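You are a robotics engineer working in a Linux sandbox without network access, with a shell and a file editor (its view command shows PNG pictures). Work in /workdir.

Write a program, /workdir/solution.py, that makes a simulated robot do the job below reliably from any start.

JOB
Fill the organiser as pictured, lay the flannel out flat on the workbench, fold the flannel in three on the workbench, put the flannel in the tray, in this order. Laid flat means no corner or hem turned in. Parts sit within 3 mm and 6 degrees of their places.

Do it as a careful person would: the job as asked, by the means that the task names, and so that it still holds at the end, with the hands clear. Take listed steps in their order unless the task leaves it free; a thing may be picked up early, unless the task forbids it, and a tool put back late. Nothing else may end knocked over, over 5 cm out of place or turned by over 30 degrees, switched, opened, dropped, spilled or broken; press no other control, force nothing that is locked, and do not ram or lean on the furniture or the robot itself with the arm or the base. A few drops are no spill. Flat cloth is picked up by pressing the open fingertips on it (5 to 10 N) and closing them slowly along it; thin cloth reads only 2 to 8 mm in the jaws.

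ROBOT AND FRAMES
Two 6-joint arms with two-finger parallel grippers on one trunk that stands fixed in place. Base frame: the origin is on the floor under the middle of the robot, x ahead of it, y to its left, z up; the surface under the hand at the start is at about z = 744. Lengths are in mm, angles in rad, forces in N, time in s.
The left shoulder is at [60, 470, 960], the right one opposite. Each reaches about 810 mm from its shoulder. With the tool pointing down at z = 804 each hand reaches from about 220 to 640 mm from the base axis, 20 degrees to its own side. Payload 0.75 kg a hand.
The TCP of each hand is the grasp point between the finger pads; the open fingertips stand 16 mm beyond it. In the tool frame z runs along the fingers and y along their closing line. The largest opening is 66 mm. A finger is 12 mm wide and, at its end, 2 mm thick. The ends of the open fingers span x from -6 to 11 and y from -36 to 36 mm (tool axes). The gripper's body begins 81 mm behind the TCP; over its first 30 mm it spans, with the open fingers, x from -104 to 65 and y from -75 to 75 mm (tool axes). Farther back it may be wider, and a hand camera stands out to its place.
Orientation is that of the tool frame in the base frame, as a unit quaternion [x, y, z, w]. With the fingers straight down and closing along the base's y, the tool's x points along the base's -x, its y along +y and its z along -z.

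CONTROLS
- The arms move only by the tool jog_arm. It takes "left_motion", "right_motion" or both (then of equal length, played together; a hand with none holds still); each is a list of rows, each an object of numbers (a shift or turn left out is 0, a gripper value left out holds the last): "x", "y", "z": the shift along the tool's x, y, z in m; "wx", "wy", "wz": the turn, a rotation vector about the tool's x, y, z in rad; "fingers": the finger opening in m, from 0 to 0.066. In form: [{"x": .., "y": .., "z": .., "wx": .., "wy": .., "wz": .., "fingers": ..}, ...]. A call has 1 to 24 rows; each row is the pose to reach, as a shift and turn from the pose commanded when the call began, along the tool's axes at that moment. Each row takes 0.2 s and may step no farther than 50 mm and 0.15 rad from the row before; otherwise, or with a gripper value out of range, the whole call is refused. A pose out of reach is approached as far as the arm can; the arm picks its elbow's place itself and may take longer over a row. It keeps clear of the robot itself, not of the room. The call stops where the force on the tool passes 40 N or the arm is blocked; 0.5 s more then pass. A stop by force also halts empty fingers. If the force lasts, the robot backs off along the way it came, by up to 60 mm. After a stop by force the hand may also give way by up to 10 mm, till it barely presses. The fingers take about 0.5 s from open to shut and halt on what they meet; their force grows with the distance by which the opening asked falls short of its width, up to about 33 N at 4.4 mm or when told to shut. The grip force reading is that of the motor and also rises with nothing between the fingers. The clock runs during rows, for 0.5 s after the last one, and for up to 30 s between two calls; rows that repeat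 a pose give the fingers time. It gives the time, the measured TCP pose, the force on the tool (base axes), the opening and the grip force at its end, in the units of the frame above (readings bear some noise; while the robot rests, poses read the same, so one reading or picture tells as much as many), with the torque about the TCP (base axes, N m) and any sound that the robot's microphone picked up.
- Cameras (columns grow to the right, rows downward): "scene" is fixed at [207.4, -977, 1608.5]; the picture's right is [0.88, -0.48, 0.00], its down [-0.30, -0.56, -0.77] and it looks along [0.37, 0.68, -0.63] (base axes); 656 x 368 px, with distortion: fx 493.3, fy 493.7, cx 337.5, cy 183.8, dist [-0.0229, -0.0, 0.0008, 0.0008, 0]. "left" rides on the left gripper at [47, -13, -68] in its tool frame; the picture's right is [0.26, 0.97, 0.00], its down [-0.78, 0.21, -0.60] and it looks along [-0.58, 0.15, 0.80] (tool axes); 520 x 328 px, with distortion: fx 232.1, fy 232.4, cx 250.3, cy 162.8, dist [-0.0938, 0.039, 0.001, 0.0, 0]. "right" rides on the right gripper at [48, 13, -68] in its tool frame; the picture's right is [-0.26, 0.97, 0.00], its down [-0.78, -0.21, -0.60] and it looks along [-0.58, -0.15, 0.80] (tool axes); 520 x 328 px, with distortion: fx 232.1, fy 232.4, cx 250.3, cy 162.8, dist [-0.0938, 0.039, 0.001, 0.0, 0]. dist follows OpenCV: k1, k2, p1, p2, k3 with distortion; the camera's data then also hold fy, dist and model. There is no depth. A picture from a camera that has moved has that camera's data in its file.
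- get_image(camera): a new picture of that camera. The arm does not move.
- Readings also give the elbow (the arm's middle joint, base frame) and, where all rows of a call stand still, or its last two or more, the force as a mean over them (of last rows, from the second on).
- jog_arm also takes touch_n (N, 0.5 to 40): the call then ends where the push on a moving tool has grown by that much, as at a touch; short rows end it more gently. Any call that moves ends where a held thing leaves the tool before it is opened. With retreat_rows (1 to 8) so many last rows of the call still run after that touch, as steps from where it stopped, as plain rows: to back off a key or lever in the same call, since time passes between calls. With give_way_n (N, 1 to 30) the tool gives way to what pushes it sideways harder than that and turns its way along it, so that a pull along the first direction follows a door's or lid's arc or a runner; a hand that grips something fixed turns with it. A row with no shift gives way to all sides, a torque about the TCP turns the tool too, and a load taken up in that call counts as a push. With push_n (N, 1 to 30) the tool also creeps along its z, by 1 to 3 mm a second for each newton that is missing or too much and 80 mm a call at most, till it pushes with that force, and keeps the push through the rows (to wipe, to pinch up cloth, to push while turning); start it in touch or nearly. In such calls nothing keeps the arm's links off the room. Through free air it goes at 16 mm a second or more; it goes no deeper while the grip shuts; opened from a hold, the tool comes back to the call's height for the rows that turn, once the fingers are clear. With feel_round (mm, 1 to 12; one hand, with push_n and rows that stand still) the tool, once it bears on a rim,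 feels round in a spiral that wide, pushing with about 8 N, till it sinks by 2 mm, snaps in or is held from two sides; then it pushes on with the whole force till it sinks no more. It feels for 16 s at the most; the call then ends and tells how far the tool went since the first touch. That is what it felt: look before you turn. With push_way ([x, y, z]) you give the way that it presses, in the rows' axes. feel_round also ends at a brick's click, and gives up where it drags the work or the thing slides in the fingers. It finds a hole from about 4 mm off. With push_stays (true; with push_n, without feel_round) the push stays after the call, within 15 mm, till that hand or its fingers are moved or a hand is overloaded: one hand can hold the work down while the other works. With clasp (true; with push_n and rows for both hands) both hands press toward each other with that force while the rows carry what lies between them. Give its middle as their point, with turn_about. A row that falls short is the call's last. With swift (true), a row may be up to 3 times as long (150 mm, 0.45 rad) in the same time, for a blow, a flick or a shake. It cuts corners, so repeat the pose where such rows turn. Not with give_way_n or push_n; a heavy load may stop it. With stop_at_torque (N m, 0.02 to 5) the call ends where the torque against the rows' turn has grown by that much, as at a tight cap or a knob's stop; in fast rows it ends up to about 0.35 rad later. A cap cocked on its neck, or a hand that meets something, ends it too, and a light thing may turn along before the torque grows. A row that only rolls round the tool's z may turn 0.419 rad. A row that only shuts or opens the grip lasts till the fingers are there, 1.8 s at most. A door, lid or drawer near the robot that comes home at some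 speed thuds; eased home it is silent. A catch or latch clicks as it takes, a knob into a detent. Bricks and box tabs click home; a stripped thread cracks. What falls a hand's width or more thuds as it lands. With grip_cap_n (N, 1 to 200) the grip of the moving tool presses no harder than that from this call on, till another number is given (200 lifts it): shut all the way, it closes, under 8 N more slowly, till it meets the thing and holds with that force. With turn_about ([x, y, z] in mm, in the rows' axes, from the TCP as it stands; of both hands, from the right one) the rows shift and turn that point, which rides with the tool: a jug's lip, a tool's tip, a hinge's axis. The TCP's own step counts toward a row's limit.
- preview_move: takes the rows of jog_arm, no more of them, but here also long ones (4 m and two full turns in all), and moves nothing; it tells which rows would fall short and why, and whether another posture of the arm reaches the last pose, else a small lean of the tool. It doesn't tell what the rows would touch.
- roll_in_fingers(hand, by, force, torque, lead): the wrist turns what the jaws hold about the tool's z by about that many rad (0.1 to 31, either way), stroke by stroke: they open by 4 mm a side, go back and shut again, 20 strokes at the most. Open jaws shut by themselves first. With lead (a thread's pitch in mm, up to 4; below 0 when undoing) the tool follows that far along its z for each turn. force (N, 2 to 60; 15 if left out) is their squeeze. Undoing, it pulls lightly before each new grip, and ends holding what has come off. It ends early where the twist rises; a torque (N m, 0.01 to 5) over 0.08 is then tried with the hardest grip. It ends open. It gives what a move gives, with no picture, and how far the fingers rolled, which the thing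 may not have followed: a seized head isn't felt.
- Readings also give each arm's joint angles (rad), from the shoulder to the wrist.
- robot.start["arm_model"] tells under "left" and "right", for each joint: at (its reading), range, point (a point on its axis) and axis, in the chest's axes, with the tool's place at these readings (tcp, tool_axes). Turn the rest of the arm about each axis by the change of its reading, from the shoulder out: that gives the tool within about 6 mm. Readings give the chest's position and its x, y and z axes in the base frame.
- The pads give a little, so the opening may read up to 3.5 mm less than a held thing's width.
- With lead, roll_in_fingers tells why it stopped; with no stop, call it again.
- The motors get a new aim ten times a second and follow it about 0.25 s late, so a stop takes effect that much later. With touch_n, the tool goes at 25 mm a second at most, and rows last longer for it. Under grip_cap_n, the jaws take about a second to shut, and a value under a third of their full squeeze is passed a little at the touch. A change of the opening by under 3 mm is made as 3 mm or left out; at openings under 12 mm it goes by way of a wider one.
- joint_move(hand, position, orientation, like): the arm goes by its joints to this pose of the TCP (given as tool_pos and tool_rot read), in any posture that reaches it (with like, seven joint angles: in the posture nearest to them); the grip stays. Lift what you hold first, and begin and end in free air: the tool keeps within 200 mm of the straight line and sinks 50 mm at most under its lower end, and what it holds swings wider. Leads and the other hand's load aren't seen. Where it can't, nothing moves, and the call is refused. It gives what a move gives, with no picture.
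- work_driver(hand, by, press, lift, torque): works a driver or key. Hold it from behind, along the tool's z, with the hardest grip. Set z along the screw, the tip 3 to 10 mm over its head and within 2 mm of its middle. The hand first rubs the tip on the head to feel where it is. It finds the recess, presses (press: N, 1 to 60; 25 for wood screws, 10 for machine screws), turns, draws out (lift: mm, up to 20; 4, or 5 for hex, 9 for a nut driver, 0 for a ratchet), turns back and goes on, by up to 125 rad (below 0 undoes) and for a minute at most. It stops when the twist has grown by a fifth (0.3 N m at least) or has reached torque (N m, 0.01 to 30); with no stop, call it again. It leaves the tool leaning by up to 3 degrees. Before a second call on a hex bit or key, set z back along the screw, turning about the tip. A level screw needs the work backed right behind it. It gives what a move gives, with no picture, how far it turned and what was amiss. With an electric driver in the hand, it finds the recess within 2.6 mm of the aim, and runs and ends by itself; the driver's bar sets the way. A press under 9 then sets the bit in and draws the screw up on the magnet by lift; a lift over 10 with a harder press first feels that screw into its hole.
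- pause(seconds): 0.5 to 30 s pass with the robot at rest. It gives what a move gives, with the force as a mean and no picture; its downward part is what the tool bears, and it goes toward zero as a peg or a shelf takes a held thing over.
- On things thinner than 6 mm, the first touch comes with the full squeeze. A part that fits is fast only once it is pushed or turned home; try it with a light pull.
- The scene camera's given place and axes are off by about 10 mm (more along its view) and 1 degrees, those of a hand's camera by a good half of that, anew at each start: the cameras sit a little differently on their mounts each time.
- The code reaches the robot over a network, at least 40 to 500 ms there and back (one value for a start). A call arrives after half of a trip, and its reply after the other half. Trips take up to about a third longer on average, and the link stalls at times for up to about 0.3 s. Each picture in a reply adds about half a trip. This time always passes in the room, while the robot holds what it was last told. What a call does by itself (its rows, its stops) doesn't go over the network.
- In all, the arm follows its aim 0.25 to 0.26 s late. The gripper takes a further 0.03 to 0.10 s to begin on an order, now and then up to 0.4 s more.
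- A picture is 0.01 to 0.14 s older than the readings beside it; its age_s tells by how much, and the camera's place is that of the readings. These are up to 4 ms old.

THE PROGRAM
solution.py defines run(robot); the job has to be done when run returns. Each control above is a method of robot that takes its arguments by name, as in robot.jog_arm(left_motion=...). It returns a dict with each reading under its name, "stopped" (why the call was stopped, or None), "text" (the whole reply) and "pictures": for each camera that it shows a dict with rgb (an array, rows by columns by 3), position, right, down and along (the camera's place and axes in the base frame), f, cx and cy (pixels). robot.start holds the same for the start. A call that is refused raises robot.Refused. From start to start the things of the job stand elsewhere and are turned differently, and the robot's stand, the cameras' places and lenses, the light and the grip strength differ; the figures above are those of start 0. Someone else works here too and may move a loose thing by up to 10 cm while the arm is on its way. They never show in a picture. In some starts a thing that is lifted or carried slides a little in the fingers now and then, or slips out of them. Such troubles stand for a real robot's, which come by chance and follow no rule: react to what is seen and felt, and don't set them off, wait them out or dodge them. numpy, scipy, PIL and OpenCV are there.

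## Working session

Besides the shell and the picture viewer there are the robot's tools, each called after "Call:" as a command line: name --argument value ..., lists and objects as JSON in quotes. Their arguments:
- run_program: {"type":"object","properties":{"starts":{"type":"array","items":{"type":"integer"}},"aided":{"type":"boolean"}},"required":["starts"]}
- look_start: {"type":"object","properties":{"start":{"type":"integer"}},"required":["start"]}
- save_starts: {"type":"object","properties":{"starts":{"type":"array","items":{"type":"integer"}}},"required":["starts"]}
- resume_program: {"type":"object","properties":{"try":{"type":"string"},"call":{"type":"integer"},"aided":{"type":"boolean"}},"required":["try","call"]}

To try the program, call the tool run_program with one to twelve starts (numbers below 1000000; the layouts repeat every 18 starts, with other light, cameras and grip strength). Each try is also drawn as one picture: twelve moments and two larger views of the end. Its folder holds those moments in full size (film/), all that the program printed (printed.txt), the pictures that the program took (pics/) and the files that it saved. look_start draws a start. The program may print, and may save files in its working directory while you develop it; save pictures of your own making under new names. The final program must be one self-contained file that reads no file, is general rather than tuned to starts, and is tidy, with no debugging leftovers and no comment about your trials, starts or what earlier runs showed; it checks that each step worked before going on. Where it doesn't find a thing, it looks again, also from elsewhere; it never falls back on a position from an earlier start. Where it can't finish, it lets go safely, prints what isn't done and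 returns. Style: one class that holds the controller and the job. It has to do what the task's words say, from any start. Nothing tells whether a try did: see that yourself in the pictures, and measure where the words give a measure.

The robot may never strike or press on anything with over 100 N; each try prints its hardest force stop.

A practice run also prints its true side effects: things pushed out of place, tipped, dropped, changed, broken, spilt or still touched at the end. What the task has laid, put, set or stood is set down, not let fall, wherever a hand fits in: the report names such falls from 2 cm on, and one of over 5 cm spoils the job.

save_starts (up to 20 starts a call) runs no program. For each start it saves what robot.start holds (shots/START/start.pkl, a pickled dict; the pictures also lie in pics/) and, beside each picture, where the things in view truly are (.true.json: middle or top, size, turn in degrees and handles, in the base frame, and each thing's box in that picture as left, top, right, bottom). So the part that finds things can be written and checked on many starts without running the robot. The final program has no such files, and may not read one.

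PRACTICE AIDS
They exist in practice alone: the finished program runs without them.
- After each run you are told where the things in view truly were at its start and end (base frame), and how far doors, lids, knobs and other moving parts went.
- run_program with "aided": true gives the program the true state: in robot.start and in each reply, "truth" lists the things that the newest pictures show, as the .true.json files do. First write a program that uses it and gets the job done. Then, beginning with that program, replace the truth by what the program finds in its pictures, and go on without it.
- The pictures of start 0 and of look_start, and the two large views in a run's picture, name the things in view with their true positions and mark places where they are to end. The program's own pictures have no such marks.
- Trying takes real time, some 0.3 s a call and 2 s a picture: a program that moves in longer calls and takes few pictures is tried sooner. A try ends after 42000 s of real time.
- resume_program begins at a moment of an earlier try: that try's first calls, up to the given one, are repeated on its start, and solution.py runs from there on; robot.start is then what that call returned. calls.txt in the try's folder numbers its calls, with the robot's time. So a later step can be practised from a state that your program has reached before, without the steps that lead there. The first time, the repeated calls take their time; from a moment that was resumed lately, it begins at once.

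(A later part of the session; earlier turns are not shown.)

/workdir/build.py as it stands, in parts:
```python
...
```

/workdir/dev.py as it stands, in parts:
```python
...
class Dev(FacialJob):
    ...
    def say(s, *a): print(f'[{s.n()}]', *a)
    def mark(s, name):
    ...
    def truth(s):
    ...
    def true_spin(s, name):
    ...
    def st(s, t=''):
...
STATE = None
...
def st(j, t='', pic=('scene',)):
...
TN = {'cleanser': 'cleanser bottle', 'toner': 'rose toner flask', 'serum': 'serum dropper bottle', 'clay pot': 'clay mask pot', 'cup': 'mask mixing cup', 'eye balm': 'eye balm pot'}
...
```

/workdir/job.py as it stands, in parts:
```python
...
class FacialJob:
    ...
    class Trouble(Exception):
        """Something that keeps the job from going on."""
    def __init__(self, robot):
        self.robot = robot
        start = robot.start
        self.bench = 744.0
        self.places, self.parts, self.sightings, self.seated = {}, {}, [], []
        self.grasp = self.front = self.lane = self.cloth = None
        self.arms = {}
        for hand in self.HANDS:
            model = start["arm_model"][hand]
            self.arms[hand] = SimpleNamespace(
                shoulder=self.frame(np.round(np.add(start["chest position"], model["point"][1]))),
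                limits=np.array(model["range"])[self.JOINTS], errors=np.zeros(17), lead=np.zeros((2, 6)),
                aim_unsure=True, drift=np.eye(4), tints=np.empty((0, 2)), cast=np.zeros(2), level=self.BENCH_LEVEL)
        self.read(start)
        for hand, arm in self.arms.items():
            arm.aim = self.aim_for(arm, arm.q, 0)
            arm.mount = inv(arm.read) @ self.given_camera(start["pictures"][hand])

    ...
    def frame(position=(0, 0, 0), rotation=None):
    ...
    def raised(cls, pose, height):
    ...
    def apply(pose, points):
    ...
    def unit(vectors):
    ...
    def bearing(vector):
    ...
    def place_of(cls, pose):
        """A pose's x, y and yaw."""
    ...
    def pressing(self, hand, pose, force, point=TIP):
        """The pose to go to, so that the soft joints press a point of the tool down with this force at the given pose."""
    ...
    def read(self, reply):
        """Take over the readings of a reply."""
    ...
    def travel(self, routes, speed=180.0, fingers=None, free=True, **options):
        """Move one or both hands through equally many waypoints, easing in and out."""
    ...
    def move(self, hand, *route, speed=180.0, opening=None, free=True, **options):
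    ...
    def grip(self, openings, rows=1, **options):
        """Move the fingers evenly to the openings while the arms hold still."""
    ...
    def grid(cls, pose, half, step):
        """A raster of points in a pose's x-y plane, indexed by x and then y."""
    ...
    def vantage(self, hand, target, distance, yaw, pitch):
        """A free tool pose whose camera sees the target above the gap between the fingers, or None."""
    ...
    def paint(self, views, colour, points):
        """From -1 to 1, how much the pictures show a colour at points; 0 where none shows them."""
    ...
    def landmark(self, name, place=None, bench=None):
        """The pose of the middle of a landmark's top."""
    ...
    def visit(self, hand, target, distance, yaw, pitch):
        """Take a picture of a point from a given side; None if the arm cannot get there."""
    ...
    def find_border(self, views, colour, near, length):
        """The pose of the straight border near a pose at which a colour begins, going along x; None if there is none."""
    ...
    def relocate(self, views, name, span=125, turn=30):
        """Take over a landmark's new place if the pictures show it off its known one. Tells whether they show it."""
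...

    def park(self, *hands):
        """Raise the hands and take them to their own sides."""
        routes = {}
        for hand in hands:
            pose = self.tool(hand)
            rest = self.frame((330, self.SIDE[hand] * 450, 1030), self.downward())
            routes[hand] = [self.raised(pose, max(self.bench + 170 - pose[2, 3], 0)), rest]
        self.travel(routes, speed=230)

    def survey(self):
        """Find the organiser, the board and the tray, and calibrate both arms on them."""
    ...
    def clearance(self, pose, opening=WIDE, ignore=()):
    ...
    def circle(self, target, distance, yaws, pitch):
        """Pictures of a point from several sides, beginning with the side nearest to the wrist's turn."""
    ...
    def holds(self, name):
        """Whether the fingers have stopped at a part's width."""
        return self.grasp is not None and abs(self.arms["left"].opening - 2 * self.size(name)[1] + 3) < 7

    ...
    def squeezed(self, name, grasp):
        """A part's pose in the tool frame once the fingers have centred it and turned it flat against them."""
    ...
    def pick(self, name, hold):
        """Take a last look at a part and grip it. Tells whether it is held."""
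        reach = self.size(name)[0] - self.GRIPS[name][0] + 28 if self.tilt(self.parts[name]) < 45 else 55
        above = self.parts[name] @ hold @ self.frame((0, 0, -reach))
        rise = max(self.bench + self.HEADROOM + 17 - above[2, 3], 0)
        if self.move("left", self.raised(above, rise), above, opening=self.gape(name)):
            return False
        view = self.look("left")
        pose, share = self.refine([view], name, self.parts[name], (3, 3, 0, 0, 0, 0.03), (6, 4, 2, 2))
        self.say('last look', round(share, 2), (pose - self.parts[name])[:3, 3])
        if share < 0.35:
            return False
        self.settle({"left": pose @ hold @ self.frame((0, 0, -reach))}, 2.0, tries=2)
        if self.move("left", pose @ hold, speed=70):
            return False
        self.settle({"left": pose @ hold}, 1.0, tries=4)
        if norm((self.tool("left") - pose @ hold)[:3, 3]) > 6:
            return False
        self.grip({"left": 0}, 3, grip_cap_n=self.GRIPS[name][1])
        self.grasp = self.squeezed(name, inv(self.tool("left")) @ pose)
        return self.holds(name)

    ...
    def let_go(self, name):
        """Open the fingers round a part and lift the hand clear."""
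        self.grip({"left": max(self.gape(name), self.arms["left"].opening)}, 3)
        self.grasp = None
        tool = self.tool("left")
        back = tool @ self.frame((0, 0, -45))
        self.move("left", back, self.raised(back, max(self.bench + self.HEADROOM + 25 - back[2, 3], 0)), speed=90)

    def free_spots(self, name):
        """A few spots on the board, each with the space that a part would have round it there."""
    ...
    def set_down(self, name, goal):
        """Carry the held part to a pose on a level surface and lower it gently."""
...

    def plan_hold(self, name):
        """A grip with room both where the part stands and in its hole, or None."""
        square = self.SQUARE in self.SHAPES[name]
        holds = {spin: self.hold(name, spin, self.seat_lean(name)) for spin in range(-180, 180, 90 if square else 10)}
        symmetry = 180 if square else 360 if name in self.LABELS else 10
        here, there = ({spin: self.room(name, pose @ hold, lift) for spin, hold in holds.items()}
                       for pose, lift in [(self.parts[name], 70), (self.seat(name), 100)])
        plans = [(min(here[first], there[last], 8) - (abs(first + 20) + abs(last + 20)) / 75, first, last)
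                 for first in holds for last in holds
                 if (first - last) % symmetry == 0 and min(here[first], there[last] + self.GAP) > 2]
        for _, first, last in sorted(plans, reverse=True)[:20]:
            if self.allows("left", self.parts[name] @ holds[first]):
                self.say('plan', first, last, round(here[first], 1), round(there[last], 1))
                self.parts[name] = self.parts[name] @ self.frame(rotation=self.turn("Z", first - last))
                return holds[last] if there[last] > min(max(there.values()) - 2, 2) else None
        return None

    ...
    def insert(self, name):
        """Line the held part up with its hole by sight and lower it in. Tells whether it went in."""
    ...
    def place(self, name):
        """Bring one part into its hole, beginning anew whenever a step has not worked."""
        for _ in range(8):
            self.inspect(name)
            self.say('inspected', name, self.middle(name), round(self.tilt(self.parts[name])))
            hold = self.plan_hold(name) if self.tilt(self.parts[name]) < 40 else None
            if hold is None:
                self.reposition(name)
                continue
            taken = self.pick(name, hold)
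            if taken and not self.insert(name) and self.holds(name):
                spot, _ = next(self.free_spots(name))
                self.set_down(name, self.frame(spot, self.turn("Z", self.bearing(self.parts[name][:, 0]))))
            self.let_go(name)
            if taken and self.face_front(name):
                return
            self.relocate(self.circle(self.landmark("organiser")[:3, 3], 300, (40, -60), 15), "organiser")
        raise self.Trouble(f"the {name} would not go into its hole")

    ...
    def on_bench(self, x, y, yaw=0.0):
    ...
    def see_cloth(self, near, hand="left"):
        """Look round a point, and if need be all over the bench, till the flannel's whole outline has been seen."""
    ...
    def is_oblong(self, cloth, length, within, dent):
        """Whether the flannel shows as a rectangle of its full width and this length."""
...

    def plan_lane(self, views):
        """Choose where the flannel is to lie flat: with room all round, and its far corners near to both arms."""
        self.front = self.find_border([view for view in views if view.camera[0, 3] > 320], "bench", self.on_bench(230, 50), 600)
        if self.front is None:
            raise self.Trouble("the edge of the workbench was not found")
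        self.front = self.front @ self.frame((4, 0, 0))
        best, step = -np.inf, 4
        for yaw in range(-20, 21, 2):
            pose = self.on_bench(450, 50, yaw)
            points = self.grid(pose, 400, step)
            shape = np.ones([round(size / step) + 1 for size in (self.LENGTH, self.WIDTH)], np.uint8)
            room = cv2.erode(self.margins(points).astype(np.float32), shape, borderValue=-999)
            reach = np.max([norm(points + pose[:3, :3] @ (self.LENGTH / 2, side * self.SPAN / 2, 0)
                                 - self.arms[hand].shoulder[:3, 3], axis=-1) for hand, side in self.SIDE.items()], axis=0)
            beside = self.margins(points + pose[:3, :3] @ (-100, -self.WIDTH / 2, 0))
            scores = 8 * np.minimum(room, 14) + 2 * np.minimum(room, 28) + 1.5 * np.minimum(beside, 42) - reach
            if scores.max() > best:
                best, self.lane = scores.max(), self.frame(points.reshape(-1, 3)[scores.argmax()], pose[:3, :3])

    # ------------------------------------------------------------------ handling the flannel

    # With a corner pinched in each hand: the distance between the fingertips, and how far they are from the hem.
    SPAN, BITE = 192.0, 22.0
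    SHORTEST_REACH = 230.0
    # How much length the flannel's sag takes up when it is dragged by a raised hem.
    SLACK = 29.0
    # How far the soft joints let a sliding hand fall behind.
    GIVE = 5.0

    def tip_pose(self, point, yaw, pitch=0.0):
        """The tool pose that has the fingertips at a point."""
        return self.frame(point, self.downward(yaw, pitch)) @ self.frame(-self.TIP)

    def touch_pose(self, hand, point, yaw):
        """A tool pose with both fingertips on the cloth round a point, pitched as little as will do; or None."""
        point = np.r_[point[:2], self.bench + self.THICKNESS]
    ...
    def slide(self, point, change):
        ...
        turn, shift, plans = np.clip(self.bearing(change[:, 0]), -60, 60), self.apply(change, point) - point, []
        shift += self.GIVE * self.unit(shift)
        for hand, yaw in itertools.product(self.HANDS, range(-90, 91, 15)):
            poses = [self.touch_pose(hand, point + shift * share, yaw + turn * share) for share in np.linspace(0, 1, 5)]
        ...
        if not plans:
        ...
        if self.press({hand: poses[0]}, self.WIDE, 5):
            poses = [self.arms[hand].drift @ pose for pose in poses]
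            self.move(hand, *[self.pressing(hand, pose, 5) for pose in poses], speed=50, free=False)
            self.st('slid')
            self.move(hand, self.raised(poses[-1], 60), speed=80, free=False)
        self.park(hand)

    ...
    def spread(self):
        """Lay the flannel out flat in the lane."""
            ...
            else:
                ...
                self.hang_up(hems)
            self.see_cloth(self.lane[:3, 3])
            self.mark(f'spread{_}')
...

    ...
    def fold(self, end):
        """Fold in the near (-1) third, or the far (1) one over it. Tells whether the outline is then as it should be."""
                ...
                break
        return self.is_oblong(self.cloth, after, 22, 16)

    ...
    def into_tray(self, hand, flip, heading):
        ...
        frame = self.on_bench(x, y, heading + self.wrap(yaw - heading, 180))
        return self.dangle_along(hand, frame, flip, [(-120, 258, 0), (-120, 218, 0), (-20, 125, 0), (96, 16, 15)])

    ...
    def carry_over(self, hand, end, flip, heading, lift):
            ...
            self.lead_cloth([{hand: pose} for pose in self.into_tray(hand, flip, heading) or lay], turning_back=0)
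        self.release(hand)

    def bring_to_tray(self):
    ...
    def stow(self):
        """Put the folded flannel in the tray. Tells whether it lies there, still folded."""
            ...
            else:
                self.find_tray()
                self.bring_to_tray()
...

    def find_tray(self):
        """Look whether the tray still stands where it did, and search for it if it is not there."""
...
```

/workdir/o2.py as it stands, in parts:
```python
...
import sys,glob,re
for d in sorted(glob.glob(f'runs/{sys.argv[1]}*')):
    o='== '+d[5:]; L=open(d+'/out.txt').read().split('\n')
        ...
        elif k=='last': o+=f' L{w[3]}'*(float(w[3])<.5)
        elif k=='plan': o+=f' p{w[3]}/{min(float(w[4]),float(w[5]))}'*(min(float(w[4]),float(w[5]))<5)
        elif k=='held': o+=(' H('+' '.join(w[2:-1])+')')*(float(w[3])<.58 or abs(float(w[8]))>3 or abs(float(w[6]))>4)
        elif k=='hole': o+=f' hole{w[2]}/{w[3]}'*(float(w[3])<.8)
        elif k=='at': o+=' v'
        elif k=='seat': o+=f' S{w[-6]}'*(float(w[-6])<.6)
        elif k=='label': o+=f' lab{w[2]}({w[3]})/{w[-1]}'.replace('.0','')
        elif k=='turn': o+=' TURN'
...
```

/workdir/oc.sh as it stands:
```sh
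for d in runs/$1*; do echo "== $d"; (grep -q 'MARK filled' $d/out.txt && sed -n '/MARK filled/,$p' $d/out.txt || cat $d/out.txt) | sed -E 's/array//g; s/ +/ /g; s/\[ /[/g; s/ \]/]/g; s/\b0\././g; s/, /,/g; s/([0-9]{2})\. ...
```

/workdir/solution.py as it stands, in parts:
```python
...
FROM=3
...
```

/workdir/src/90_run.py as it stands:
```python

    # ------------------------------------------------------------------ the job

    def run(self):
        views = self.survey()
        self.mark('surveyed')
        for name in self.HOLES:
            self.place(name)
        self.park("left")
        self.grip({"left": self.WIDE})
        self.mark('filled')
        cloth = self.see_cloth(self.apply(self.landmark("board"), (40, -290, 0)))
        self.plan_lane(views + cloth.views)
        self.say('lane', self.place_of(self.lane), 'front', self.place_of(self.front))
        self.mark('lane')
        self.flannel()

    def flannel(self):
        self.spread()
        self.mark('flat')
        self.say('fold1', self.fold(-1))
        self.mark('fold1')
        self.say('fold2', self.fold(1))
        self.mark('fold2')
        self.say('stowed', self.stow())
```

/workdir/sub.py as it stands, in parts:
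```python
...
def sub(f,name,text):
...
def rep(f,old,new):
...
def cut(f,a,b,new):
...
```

Call:
resume_program --try "036_start36" --call 400 --aided true

```text
start 36: the program ran to its end; ended at 889 s after 73 calls; force stops 0; side effects: none; picture: runs/037_start36/film.png
truly, at the start (base frame, mm): cleanser bottle middle [406.0, 219.0, 791.0], turned -88.0 degrees; rose toner flask middle [407.0, 470.0, 756.0], turned -13.0 degrees; serum dropper bottle middle [331.0, 353.0, 786.0], turned -50.0 degrees; clay mask pot middle [323.0, 291.0, 770.0], turned -88.0 degrees; mask mixing cup middle [337.0, 188.0, 768.0], turned 34.0 degrees; eye balm pot middle [275.0, 372.0, 768.0], turned -168.0 degrees; flannel middle [488.0, 2.0, 756.0], its own corners [[511.0, -90.0, 742.0], [502.0, -19.0, 742.0], [526.0, 185.0, 750.0], [633.0, -32.0, 743.0]], 41% lying open; workbench top [641.0, -41.0, 739.0], turned -88.0 degrees; cloth tray top [488.0, -311.0, 743.0], turned -115.0 degrees; facial kit board middle [437.0, 296.0, 743.0], turned -88.0 degrees; tray middle [488.0, -311.0, 749.0], turned -115.0 degrees; facial organiser middle [532.0, 300.0, 760.0], turned -88.0 degrees
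truly, at the end (base frame, mm): rose toner flask middle [563.0, 301.0, 799.0], turned -87.0 degrees; serum dropper bottle middle [566.0, 234.0, 796.0], turned -88.0 degrees; mask mixing cup middle [503.0, 298.0, 778.0], turned -132.0 degrees; eye balm pot middle [506.0, 232.0, 778.0], turned -84.0 degrees; flannel middle [472.0, -306.0, 753.0], its own corners [[343.0, -303.0, 753.0], [573.0, -387.0, 752.0], [611.0, -307.0, 770.0], [396.0, -198.0, 757.0]], 36% lying open; workbench top [641.0, -41.0, 739.0], turned -88.0 degrees; cloth tray top [488.0, -311.0, 743.0], turned -115.0 degrees; facial kit board middle [438.0, 296.0, 743.0], turned -88.0 degrees; tray middle [488.0, -311.0, 749.0], turned -115.0 degrees; facial organiser middle [532.0, 300.0, 760.0], turned -88.0 degrees
```

```bash
cd /workdir && sed -i "s/|scooped|in tray)/|scooped|in tray|margin)/" oc.sh && bash oc.sh 037 | cut -c1-330; python3 cv.py 037:0,1,2,3,4,5 2>&1 | tail -1
```

```text
== runs/037_start36
[7] cloth 3 .36 [382 -9.7 2.3] [138 262] [[48,-122,11],[45,108,21],[-62,122,25],[-63,-100,16]] .36 33
[11] slide left [379 -6.9 738] [-12 11 .] 0; drift [-. -. -.] 1.0; pressed 5.0; pressed .9
[17] slid
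[24] cloth 2 .37 [368 16 2.9] [136 267] [[51,-132,11],[50,96,21],[-58,113,23],[-61,-112,15]] .37 32; oblong [-4. -1. 20 18] 6; in tray [212 285]
[28] stow right [376 -116 -87] 1 180; drift [-. -1. -.] 1.0; pressed 1.3; pressed .0; scooped 10.0
[58] cloth 4 .38 [514 -314 65] [142 274] [[-47,129,14],[-26,-114,13],[62,-116,31],[68,123,17]] .36 32; oblong [3. 4. 23 18] 9; in tray [9.3 -31]
[58] slide right [486 -304 738] [-21 7.1 .] 0; drift [-. -. -.] 1.0; pressed 10.4; pressed 3.1
[64] slid
[73] cloth 3 .39 [483 -303 65] [144 270] [[-50,120,14],[-28,-124,13],[60,-124,31],[67,117,18]] .36 32; oblong [4. 6. 22 19] 7; in tray [-5.1 -32]
[73] stowed True
IndexError: list index out of range
```

```bash
cd /workdir && python3 cv.py 037:0,1,2,3 2>&1 | tail -1
```

```text
(no output)
```

View /workdir/tmp/a.png

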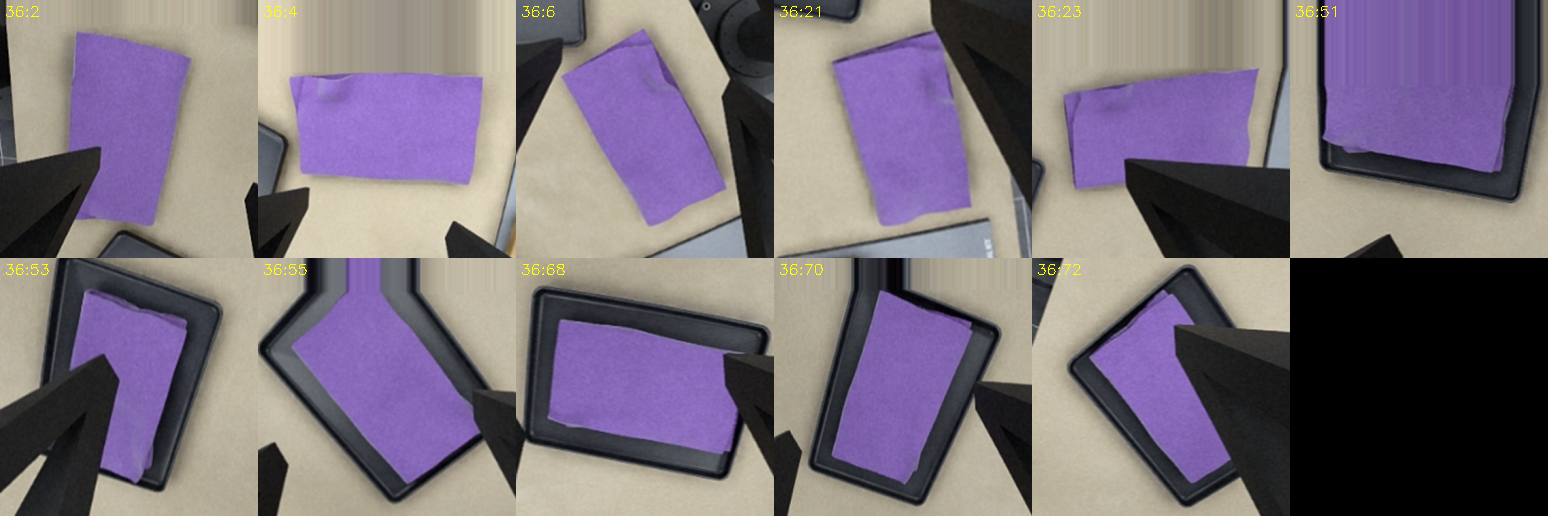

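```bash
cd /workdir && python3 - <<'E'
from sub import *
rep('80','    # How far the soft joints let a sliding hand fall behind.\n    GIVE = 5.0\n','')
rep('80','        shift += self.GIVE * self.unit(shift)\n','')
rep('80','''            poses = [self.arms[hand].drift @ pose for pose in poses]
            self.move(hand, *[self.pressing(hand, pose, 5) for pose in poses], speed=50, free=False)
            self.st('slid')
            self.move(hand, self.raised(poses[-1], 60), speed=80, free=False)
''','''            goal = self.apply(self.tool(hand), self.TIP) + shift
            poses = [self.pressing(hand, self.arms[hand].drift @ pose, 5) for pose in poses]
            self.move(hand, *poses, speed=50, free=False)
            lag = (goal - self.apply(self.tool(hand), self.TIP)).clip(-10, 10) * [1, 1, 0]
            self.say('lag', lag[:2])
            self.move(hand, self.frame(lag) @ poses[-1], speed=50, free=False)
            self.move(hand, self.raised(self.tool(hand), 60), speed=80, free=False)
''')
sub('80','release','''
    def release(self, *hands, opening=54):
        """Open the fingers just above the bench and take the hands away."""
        self.grip(dict.fromkeys(hands, opening), 6)
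        self.travel({hand: [self.raised(self.tool(hand), 50) @ self.frame((0, 0, -30))] for hand in hands}, 80)
        self.grip(dict.fromkeys(hands, self.WIDE))
        self.park(*hands)
''')
rep('85','        self.release(hand)\n','        self.release(hand, opening=40)\n')
rep('85','[(-120, 258, 0), (-120, 218, 0), (-20, 125, 0), (96, 16, 15)]','[(-112, 258, 0), (-112, 218, 0), (-10, 125, 0), (109, 16, 15)]')
sub('85','find_tray','')
rep('85','self.find_tray()','self.find_again("right", "tray")')
rep('40','''    def park(self, *hands):''','''    def find_again(self, hand, name):
        """Look whether a landmark still stands where it did, and search farther afield if it is not there."""
        views = []
        for distance, yaws, span, turn in [(360, (90, 10), 125, 30), (520, (-50, 50), 330, 90)]:
            views += filter(None, [self.visit(hand, self.landmark(name)[:3, 3], distance, -self.SIDE[hand] * yaw, 20)
                                   for yaw in yaws])
            if self.relocate(views, name, span, turn):
                return
        raise self.Trouble(f"the {name} was not found again")

    def park(self, *hands):''')
rep('60','''            self.relocate(self.circle(self.landmark("organiser")[:3, 3], 300, (40, -60), 15), "organiser")''','''            self.find_again("left", "organiser")''')
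cut('70','    def plan_lane(self, views):','        best, step = -np.inf, 4','''    def find_front(self, views):
        """Find the front edge of the bench, from more pictures if these do not show it."""
        for y in (200, 0, None):
            edge = self.find_border([view for view in views if view.camera[0, 3] > 320], "bench", self.on_bench(230, 50), 600)
            if edge is not None:
                self.front = edge @ self.frame((4, 0, 0))
                return
            if y is not None:
                views = views + self.circle(self.on_bench(300, y)[:3, 3], 400, (-150, -90), 10)
                self.park("left")
        raise self.Trouble("the edge of the workbench was not found")

    def see_lane(self):
        """Look at the flannel again, and plan the lane anew if the pictures show bare bench where the tray was."""
        cloth = self.see_cloth((self.cloth.pose + self.lane)[:3, 3] / 2)
        if np.mean(self.paint(cloth.views, "bench", self.grid(self.landmark("tray"), (140, 95), 5)) > 0) > 0.05:
            self.say('TRAY MOVED')
            self.find_again("right", "tray")
            self.park("right")
            self.plan_lane()
        return cloth

    def plan_lane(self):
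        """Choose where the flannel is to lie flat: with room all round, and its far corners near to both arms."""
''')
rep('70','self.see_cloth((self.cloth.pose + self.lane)[:3, 3] / 2)','self.see_cloth(self.lane[:3, 3])')
rep('80','self.see_cloth(self.lane[:3, 3])','self.see_lane()')
rep('60','''        self.grasp = self.squeezed(name, inv(self.tool("left")) @ pose)
''','''        self.held, self.grasp = name, self.squeezed(name, inv(self.tool("left")) @ pose)
''')
rep('60','''        self.grasp = None
        tool = self.tool("left")''','''        self.held = self.grasp = None
        tool = self.tool("left")''')
rep('60','return self.grasp is not None and abs(','return self.held == name and abs(')
rep('05','self.grasp = self.front = self.lane = self.cloth = None','self.held = self.grasp = self.front = self.lane = self.cloth = None\n        self.done = 0')
rep('60','''            if taken and not self.insert(name) and self.holds(name):
                spot, _ = next(self.free_spots(name))
                self.set_down(name, self.frame(spot, self.turn("Z", self.bearing(self.parts[name][:, 0]))))
''','''            if taken and not self.insert(name):
                self.put_back(name)
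''')
rep('60','''    def plan_hold(self, name):''','''    def put_back(self, name):
        """Stand a part on a free spot of the board, if the hand still holds it."""
        if self.holds(name):
            spot, _ = next(self.free_spots(name))
            self.set_down(name, self.frame(spot, self.turn("Z", self.bearing(self.parts[name][:, 0]))))

    def plan_hold(self, name):''')
open('src/90_run.py','w').write('''
    # ------------------------------------------------------------------ the job

    STEPS = ("fill the organiser", "lay the flannel out flat", "fold it in three", "put it in the tray")

    def fill(self):
        """Seat the parts in the leaflet's order. One that gives trouble is tried again after the others."""
        postponed = []
        for name in self.HOLES:
            try:
                self.place(name)
            except self.Trouble as e:
                self.say('POSTPONED', e)
                postponed.append(name)
        for name in postponed:
            self.place(name)
        self.park("left")
        self.grip({"left": self.WIDE})

    def put_away_flannel(self):
        """Spread, fold and stow the flannel; it is spread anew if a later step leaves it untidy."""
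        for _ in range(3):
            self.done = 1
            self.spread()
            self.done = 2
            self.mark('flat')
            if self.fold(-1) and self.fold(1):
                self.done = 3
                if self.stow():
                    return
        raise self.Trouble("the flannel would not stay neatly folded")

    def let_go_safely(self):
        """Set down whatever the hands hold and take them clear."""
        if self.held:
            self.put_back(self.held)
            self.let_go(self.held)
        shut = [hand for hand, arm in self.arms.items() if arm.opening < 15]
        if shut:
            drops = {hand: max(self.clearance(self.tool(hand)) - 18, 0) for hand in shut}
            self.travel({hand: [self.raised(self.tool(hand), -min(drops.values()))] for hand in shut}, 70, free=False)
            self.release(*shut)
        self.park(*self.HANDS)

    def run(self):
        try:
            views = self.survey()
            self.mark('surveyed')
            self.fill()
            self.done = 1
            self.mark('filled')
            self.find_front(views + self.see_cloth(self.apply(self.landmark("board"), (40, -290, 0))).views)
            self.plan_lane()
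            self.say('lane', self.place_of(self.lane), 'front', self.place_of(self.front))
            self.mark('lane')
            self.put_away_flannel()
            print("The job is done.")
        except (self.Trouble, self.robot.Refused) as trouble:
            print(f"Not done: {'; '.join(self.STEPS[self.done:])} ({trouble}).")
            self.let_go_safely()
''')
rep('80','''        return self.is_oblong(self.cloth, after, 22, 16)''','''        self.mark('fold1' if end < 0 else 'fold2')
        return self.is_oblong(self.cloth, after, 22, 16)''')
E
cat > e16.py <<'E'

def main(j):
    if STATE:
        j.held=None
        j.see_cloth(j.lane[:3,3])
        if FROM<2: return j.put_away_flannel()
        if FROM<3: j.say('fold2',j.fold(1))
        j.say('stowed',j.stow())
    else: j.run()
    j.robot.get_image(camera='scene'); j.move('left', j.vantage('left', j.landmark('organiser')[:3,3], 260, 0, 20)); j.robot.get_image(camera='left')
    T=j.truth()
    if T:
        o=T['facial organiser']; F=j.frame((*o['centre'][:2],o['foot_top_z'][1]),j.turn('Z',o['yaw']+90))
        j.say('FINAL',*[f"{norm(j.apply(inv(F),T[TN[n]]['centre'])[:2]-j.HOLES[n][:2]):.0f}/{j.true_spin(n)*(n!='cup'):.0f}/{T[TN[n]]['tilt']}/{T[TN[n]]['foot_top_z'][0]-F[2,3]+16:.0f}".replace('-0','0') for n in j.HOLES])
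        t=T['tray']; j.say('INTRAY',j.apply(inv(j.frame((*t['centre'][:2],0),j.turn('Z',t['yaw']+90))),T['flannel']['own_corners'])[:,:2].round().astype(int).tolist())
E
cat > o3.py <<'E'
"""o3.py RUN: very short digest of the whole job"""
import sys,glob,re
for d in sorted(glob.glob(f'runs/{sys.argv[1]}*'),key=lambda d:int(d.split('start')[1])):
    o='== '+d[9:]+f' L{int(d.split("start")[1])%18}:'; L=open(d+'/out.txt').read().split('\n')
    for l in L:
        w=re.sub(r'[\[\],]',' ',l).split()
        if len(w)<2: continue
        k=w[1]
        if k=='inspected': o+=f' {w[2][:3]}'+(f'(t{w[-1]})' if w[-1]!='0' else '')
        elif k=='last': o+=f' L{w[3]}'*(float(w[3])<.45)
        elif k=='plan': o+=f' p{w[3]}/{min(float(w[4]),float(w[5]))}'*(min(float(w[4]),float(w[5]))<3)
        elif k=='held': o+=(f' H({w[3]} z{w[6]} r{w[8]})')*(float(w[3])<.5 or abs(float(w[8]))>5 or abs(float(w[6]))>5)
        elif k=='hole': o+=f' hole{w[2]}/{w[3]}'*(float(w[3])<.7)
        elif k=='at': o+='.'
        elif k=='seat': o+=f' S{w[-6]}'*(float(w[-6])<.55)
        elif k=='label': o+=f' lab{w[2]}({w[3]})/{w[-1]}'.replace('.0','')*(abs(float(w[2]))>3.2 or float(w[3])>8)
        elif k=='turn': o+=' TURN'
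        elif k=='stand': o+=f' REPOS@{w[0]}'
        elif k=='cloth': o+=f' [{w[0]}: {w[7]}x{w[8]}'.replace('.','')+(f' {w[-2][-3:]} h{w[-1]}' if len(w)>12 else f' s{w[3]}')+']'
        elif k=='drift': o+=f' D{w[2]},{w[3]}/{w[5]}'*(float(w[5])<.9 or max(abs(float(w[2])),abs(float(w[3])))>9)
        elif k in('pinched','scooped'): o+=' P'+'/'.join(w[2:])
        elif k=='led': o+=' LOST'*(min(map(float,w[2:] or [0]))<1.5)
        elif k=='slide': o+=' sl'+w[2][0]
        elif k=='lane': o+='\n  lane '+','.join(str(round(float(x))) for x in w[2:5])
        elif k=='oblong': ob=' '.join(w[2:]).replace('.','')
        elif k=='MARK': o+=f' {w[2]}({ob})' if w[2][0]=='f' and w[2]!='filled' else ''
        elif k=='in': o+=f' tray({ob}){w[3]},{w[4]}' if w[2]=='tray' else ''
        elif k=='hems': o+=f' hems{w[2:]}'*(min([abs(float(x)) for x in w[2:]],default=9)>4.5)
        elif k in('carry','pressed','margin','lag','stow') or k.startswith('{'): pass
        elif k=='FINAL': o+=' | '+' '.join(w[2:]).replace('/0/0','')
        elif k=='INTRAY': o+=' x'+','.join(w[2::2])
        elif 'File' in l or '~~' in l or l.startswith('    '): o+=(' <'+w[-1])*('File' in l)
        else: o+=' | '+re.sub(' +',' ',l.strip())[:90]
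    print(o)
E
python3 build.py e16.py
```

```text
(no output)
```

Call:
run_program --starts '[39,40,41,44,46,52]' --aided true

```text
start 39: the program ran to its end; ended at 675 s after 406 calls; force stops 0; side effects: none; picture: runs/038_start39/film.png
truly, at the start (base frame, mm): cleanser bottle middle [292.0, 441.0, 757.0], turned -2.0 degrees; rose toner flask middle [399.0, 307.0, 788.0], turned 92.0 degrees; serum dropper bottle middle [402.0, 256.0, 785.0], turned -91.0 degrees; clay mask pot middle [300.0, 287.0, 769.0], turned 64.0 degrees; mask mixing cup middle [321.0, 180.0, 767.0], turned -91.0 degrees; eye balm pot middle [417.0, 375.0, 767.0], turned 80.0 degrees; flannel middle [469.0, -41.0, 755.0], its own corners [[486.0, -135.0, 741.0], [482.0, -63.0, 741.0], [518.0, 140.0, 749.0], [612.0, -84.0, 742.0]], 41% lying open; workbench top [619.0, -94.0, 738.0], turned -91.0 degrees; cloth tray top [446.0, -424.0, 742.0], turned -108.0 degrees; facial kit board middle [437.0, 255.0, 742.0], turned -91.0 degrees; facial organiser middle [532.0, 253.0, 759.0], turned -91.0 degrees; tray middle [446.0, -424.0, 748.0], turned -108.0 degrees
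truly, at the end (base frame, mm): cleanser bottle middle [564.0, 318.0, 800.0], turned -91.0 degrees; rose toner flask middle [563.0, 253.0, 798.0], turned 90.0 degrees; serum dropper bottle middle [561.0, 186.0, 795.0], turned -92.0 degrees; clay mask pot middle [504.0, 320.0, 779.0], turned -91.0 degrees; mask mixing cup middle [504.0, 255.0, 782.0], turned 142.0 degrees; eye balm pot middle [501.0, 188.0, 777.0], turned -93.0 degrees; flannel middle [336.0, -25.0, 751.0], its own corners [[328.0, -114.0, 741.0], [346.0, -33.0, 741.0], [463.0, 123.0, 741.0], [464.0, -123.0, 742.0]], 48% lying open; cloth tray top [446.0, -424.0, 742.0], turned -108.0 degrees; facial organiser middle [532.0, 253.0, 759.0], turned -91.0 degrees; facial kit board middle [437.0, 255.0, 742.0], turned -91.0 degrees; tray middle [446.0, -424.0, 748.0], turned -108.0 degrees; facial leaflet middle [777.0, 135.0, 871.0], turned -97.0 degrees

start 40: the program ran to its end; ended at 764 s after 389 calls; force stops 0; side effects: none; picture: runs/038_start40/film.png
truly, at the start (base frame, mm): cleanser bottle middle [408.0, 318.0, 800.0], turned -91.0 degrees; rose toner flask middle [411.0, 468.0, 798.0], turned -91.0 degrees; serum dropper bottle middle [289.0, 482.0, 795.0], turned -61.0 degrees; clay mask pot middle [345.0, 393.0, 779.0], turned 2.0 degrees; mask mixing cup middle [297.0, 298.0, 777.0], turned -156.0 degrees; eye balm pot middle [338.0, 501.0, 777.0], turned -177.0 degrees; flannel middle [476.0, 96.0, 765.0], its own corners [[493.0, 3.0, 751.0], [489.0, 74.0, 751.0], [525.0, 277.0, 759.0], [619.0, 53.0, 752.0]], 41% lying open; workbench top [626.0, 43.0, 748.0], turned -91.0 degrees; cloth tray top [432.0, -193.0, 752.0], turned -103.0 degrees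; tray middle [432.0, -193.0, 758.0], turned -103.0 degrees; facial kit board middle [444.0, 393.0, 752.0], turned -91.0 degrees
truly, at the end (base frame, mm): cleanser bottle middle [572.0, 456.0, 810.0], turned -90.0 degrees; rose toner flask middle [570.0, 390.0, 808.0], turned -90.0 degrees; serum dropper bottle middle [569.0, 323.0, 805.0], turned -90.0 degrees; clay mask pot middle [512.0, 457.0, 789.0], turned -94.0 degrees; mask mixing cup middle [510.0, 390.0, 787.0], turned 22.0 degrees; eye balm pot middle [508.0, 325.0, 787.0], turned -90.0 degrees; flannel middle [424.0, -187.0, 762.0], its own corners [[303.0, -204.0, 761.0], [520.0, -233.0, 768.0], [547.0, -136.0, 762.0], [313.0, -103.0, 773.0]], 36% lying open; workbench top [626.0, 43.0, 748.0], turned -91.0 degrees; cloth tray top [432.0, -193.0, 752.0], turned -103.0 degrees; facial organiser middle [540.0, 390.0, 769.0], turned -91.0 degrees; facial kit board middle [445.0, 393.0, 752.0], turned -91.0 degrees; facial leaflet middle [760.0, 294.0, 880.0], turned -91.0 degrees; tray middle [432.0, -193.0, 758.0], turned -103.0 degrees

start 41: the program ran to its end; ended at 965 s after 512 calls; force stops 0; side effects: none; picture: runs/038_start41/film.png
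truly, at the start (base frame, mm): cleanser bottle middle [415.0, 384.0, 786.0], turned -91.0 degrees; rose toner flask middle [418.0, 534.0, 784.0], turned -91.0 degrees; serum dropper bottle middle [417.0, 459.0, 781.0], turned -91.0 degrees; clay mask pot middle [350.0, 478.0, 765.0], turned -38.0 degrees; mask mixing cup middle [298.0, 354.0, 763.0], turned -63.0 degrees; eye balm pot middle [304.0, 581.0, 763.0], turned -21.0 degrees; flannel middle [484.0, 162.0, 751.0], its own corners [[501.0, 68.0, 737.0], [497.0, 140.0, 737.0], [533.0, 343.0, 745.0], [627.0, 119.0, 738.0]], 41% lying open; workbench top [634.0, 109.0, 734.0], turned -91.0 degrees; cloth tray top [427.0, -93.0, 738.0], turned -84.0 degrees; tray middle [427.0, -93.0, 744.0], turned -84.0 degrees; facial kit board middle [452.0, 458.0, 738.0], turned -91.0 degrees; facial organiser middle [547.0, 456.0, 755.0], turned -91.0 degrees
truly, at the end (base frame, mm): cleanser bottle middle [579.0, 522.0, 796.0], turned -90.0 degrees; rose toner flask middle [577.0, 455.0, 794.0], turned -90.0 degrees; serum dropper bottle middle [575.0, 390.0, 791.0], turned -93.0 degrees; clay mask pot middle [519.0, 523.0, 775.0], turned -92.0 degrees; mask mixing cup middle [518.0, 457.0, 773.0], turned 91.0 degrees; eye balm pot middle [516.0, 390.0, 773.0], turned -90.0 degrees; flannel middle [367.0, 176.0, 739.0], its own corners [[365.0, 61.0, 745.0], [374.0, 286.0, 748.0], [527.0, 291.0, 737.0], [514.0, 52.0, 740.0]], 69% lying open; workbench top [634.0, 109.0, 734.0], turned -91.0 degrees; cloth tray top [428.0, -97.0, 738.0], turned -84.0 degrees; facial organiser middle [547.0, 456.0, 755.0], turned -91.0 degrees; facial kit board middle [452.0, 458.0, 738.0], turned -91.0 degrees; facial leaflet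 middle [763.0, 417.0, 866.0], turned -86.0 degrees

start 44: the program ran to its end; ended at 803 s after 443 calls; force stops 0; side effects: none; picture: runs/038_start44/film.png
truly, at the start (base frame, mm): cleanser bottle middle [470.0, 286.0, 795.0], turned -91.0 degrees; rose toner flask middle [450.0, 542.0, 760.0], turned -70.0 degrees; serum dropper bottle middle [471.0, 361.0, 790.0], turned -91.0 degrees; clay mask pot middle [388.0, 404.0, 774.0], turned -174.0 degrees; mask mixing cup middle [392.0, 248.0, 772.0], turned -46.0 degrees; eye balm pot middle [362.0, 468.0, 772.0], turned -178.0 degrees; flannel middle [541.0, 64.0, 760.0], its own corners [[558.0, -30.0, 746.0], [553.0, 42.0, 746.0], [588.0, 245.0, 754.0], [684.0, 22.0, 747.0]], 41% lying open; workbench top [691.0, 12.0, 743.0], turned -91.0 degrees; cloth tray top [489.0, -199.0, 747.0], turned -96.0 degrees; tray middle [489.0, -199.0, 753.0], turned -96.0 degrees; facial kit board middle [506.0, 360.0, 747.0], turned -91.0 degrees; facial organiser middle [601.0, 359.0, 764.0], turned -91.0 degrees
truly, at the end (base frame, mm): cleanser bottle middle [632.0, 424.0, 805.0], turned -90.0 degrees; rose toner flask middle [632.0, 358.0, 803.0], turned -90.0 degrees; serum dropper bottle middle [631.0, 292.0, 800.0], turned -92.0 degrees; clay mask pot middle [572.0, 425.0, 784.0], turned -90.0 degrees; mask mixing cup middle [572.0, 359.0, 782.0], turned -143.0 degrees; eye balm pot middle [571.0, 293.0, 782.0], turned -91.0 degrees; flannel middle [483.0, -200.0, 758.0], its own corners [[596.0, -149.0, 760.0], [351.0, -161.0, 757.0], [370.0, -279.0, 754.0], [612.0, -254.0, 765.0]], 37% lying open; workbench top [691.0, 12.0, 743.0], turned -91.0 degrees; cloth tray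 top [489.0, -199.0, 747.0], turned -96.0 degrees; facial organiser middle [601.0, 359.0, 764.0], turned -91.0 degrees; facial kit board middle [506.0, 360.0, 747.0], turned -91.0 degrees; facial leaflet middle [830.0, 239.0, 876.0], turned -95.0 degrees; tray middle [489.0, -199.0, 753.0], turned -96.0 degrees

start 46: the program ran to its end; ended at 1073 s after 574 calls; force stops 0; side effects: none; picture: runs/038_start46/film.png
truly, at the start (base frame, mm): cleanser bottle middle [355.0, 294.0, 798.0], turned -88.0 degrees; rose toner flask middle [332.0, 478.0, 796.0], turned -63.0 degrees; serum dropper bottle middle [352.0, 369.0, 793.0], turned -88.0 degrees; clay mask pot middle [272.0, 366.0, 777.0], turned -88.0 degrees; mask mixing cup middle [276.0, 266.0, 775.0], turned -30.0 degrees; eye balm pot middle [258.0, 480.0, 775.0], turned 13.0 degrees; flannel middle [438.0, 76.0, 763.0], its own corners [[460.0, -16.0, 749.0], [452.0, 55.0, 749.0], [475.0, 260.0, 757.0], [583.0, 42.0, 750.0]], 41% lying open; workbench top [591.0, 33.0, 746.0], turned -88.0 degrees; cloth tray top [465.0, -198.0, 750.0], turned -85.0 degrees; tray middle [465.0, -198.0, 756.0], turned -85.0 degrees; facial kit board middle [387.0, 370.0, 750.0], turned -88.0 degrees; facial organiser middle [482.0, 374.0, 767.0], turned -88.0 degrees
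truly, at the end (base frame, mm): cleanser bottle middle [510.0, 442.0, 808.0], turned -87.0 degrees; rose toner flask middle [512.0, 375.0, 806.0], turned 94.0 degrees; serum dropper bottle middle [516.0, 309.0, 803.0], turned -90.0 degrees; clay mask pot middle [450.0, 439.0, 787.0], turned -86.0 degrees; mask mixing cup middle [453.0, 373.0, 785.0], turned 145.0 degrees; eye balm pot middle [456.0, 306.0, 785.0], turned -87.0 degrees; flannel middle [412.0, 58.0, 749.0], its own corners [[229.0, -69.0, 755.0], [216.0, 161.0, 755.0], [603.0, 189.0, 751.0], [605.0, -54.0, 756.0]], 100% lying open; workbench top [591.0, 33.0, 746.0], turned -88.0 degrees; cloth tray top [465.0, -198.0, 750.0], turned -85.0 degrees; facial organiser middle [482.0, 374.0, 767.0], turned -88.0 degrees; facial kit board middle [387.0, 370.0, 750.0], turned -88.0 degrees; facial leaflet middle [750.0, 375.0, 879.0], turned -77.0 degrees

start 52: the program ran to its end; ended at 985 s after 508 calls; force stops 0; side effects: none; picture: runs/038_start52/film.png
truly, at the start (base frame, mm): cleanser bottle middle [402.0, 290.0, 788.0], turned -90.0 degrees; rose toner flask middle [340.0, 482.0, 786.0], turned -98.0 degrees; serum dropper bottle middle [402.0, 365.0, 783.0], turned -90.0 degrees; clay mask pot middle [339.0, 372.0, 767.0], turned 81.0 degrees; mask mixing cup middle [322.0, 287.0, 765.0], turned -90.0 degrees; eye balm pot middle [281.0, 442.0, 765.0], turned 54.0 degrees; flannel middle [476.0, 69.0, 753.0], its own corners [[495.0, -24.0, 739.0], [489.0, 47.0, 738.0], [520.0, 251.0, 747.0], [619.0, 29.0, 740.0]], 41% lying open; workbench top [627.0, 20.0, 736.0], turned -90.0 degrees; cloth tray top [475.0, -214.0, 740.0], turned -88.0 degrees; tray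 middle [475.0, -214.0, 746.0], turned -88.0 degrees; facial kit board middle [437.0, 365.0, 740.0], turned -90.0 degrees
truly, at the end (base frame, mm): cleanser bottle middle [562.0, 430.0, 798.0], turned -89.0 degrees; rose toner flask middle [562.0, 365.0, 796.0], turned -88.0 degrees; serum dropper bottle middle [562.0, 300.0, 793.0], turned -91.0 degrees; clay mask pot middle [503.0, 431.0, 777.0], turned -90.0 degrees; mask mixing cup middle [503.0, 364.0, 775.0], turned 67.0 degrees; eye balm pot middle [503.0, 299.0, 775.0], turned -91.0 degrees; flannel middle [460.0, -210.0, 752.0], its own corners [[347.0, -242.0, 759.0], [578.0, -232.0, 748.0], [576.0, -120.0, 749.0], [337.0, -164.0, 748.0]], 37% lying open; workbench top [627.0, 20.0, 736.0], turned -90.0 degrees; cloth tray top [476.0, -216.0, 740.0], turned -88.0 degrees; facial organiser middle [532.0, 365.0, 757.0], turned -90.0 degrees; facial kit board middle [437.0, 365.0, 740.0], turned -90.0 degrees; facial leaflet middle [762.0, 257.0, 868.0], turned -102.0 degrees; tray middle [476.0, -216.0, 746.0], turned -88.0 degrees
```

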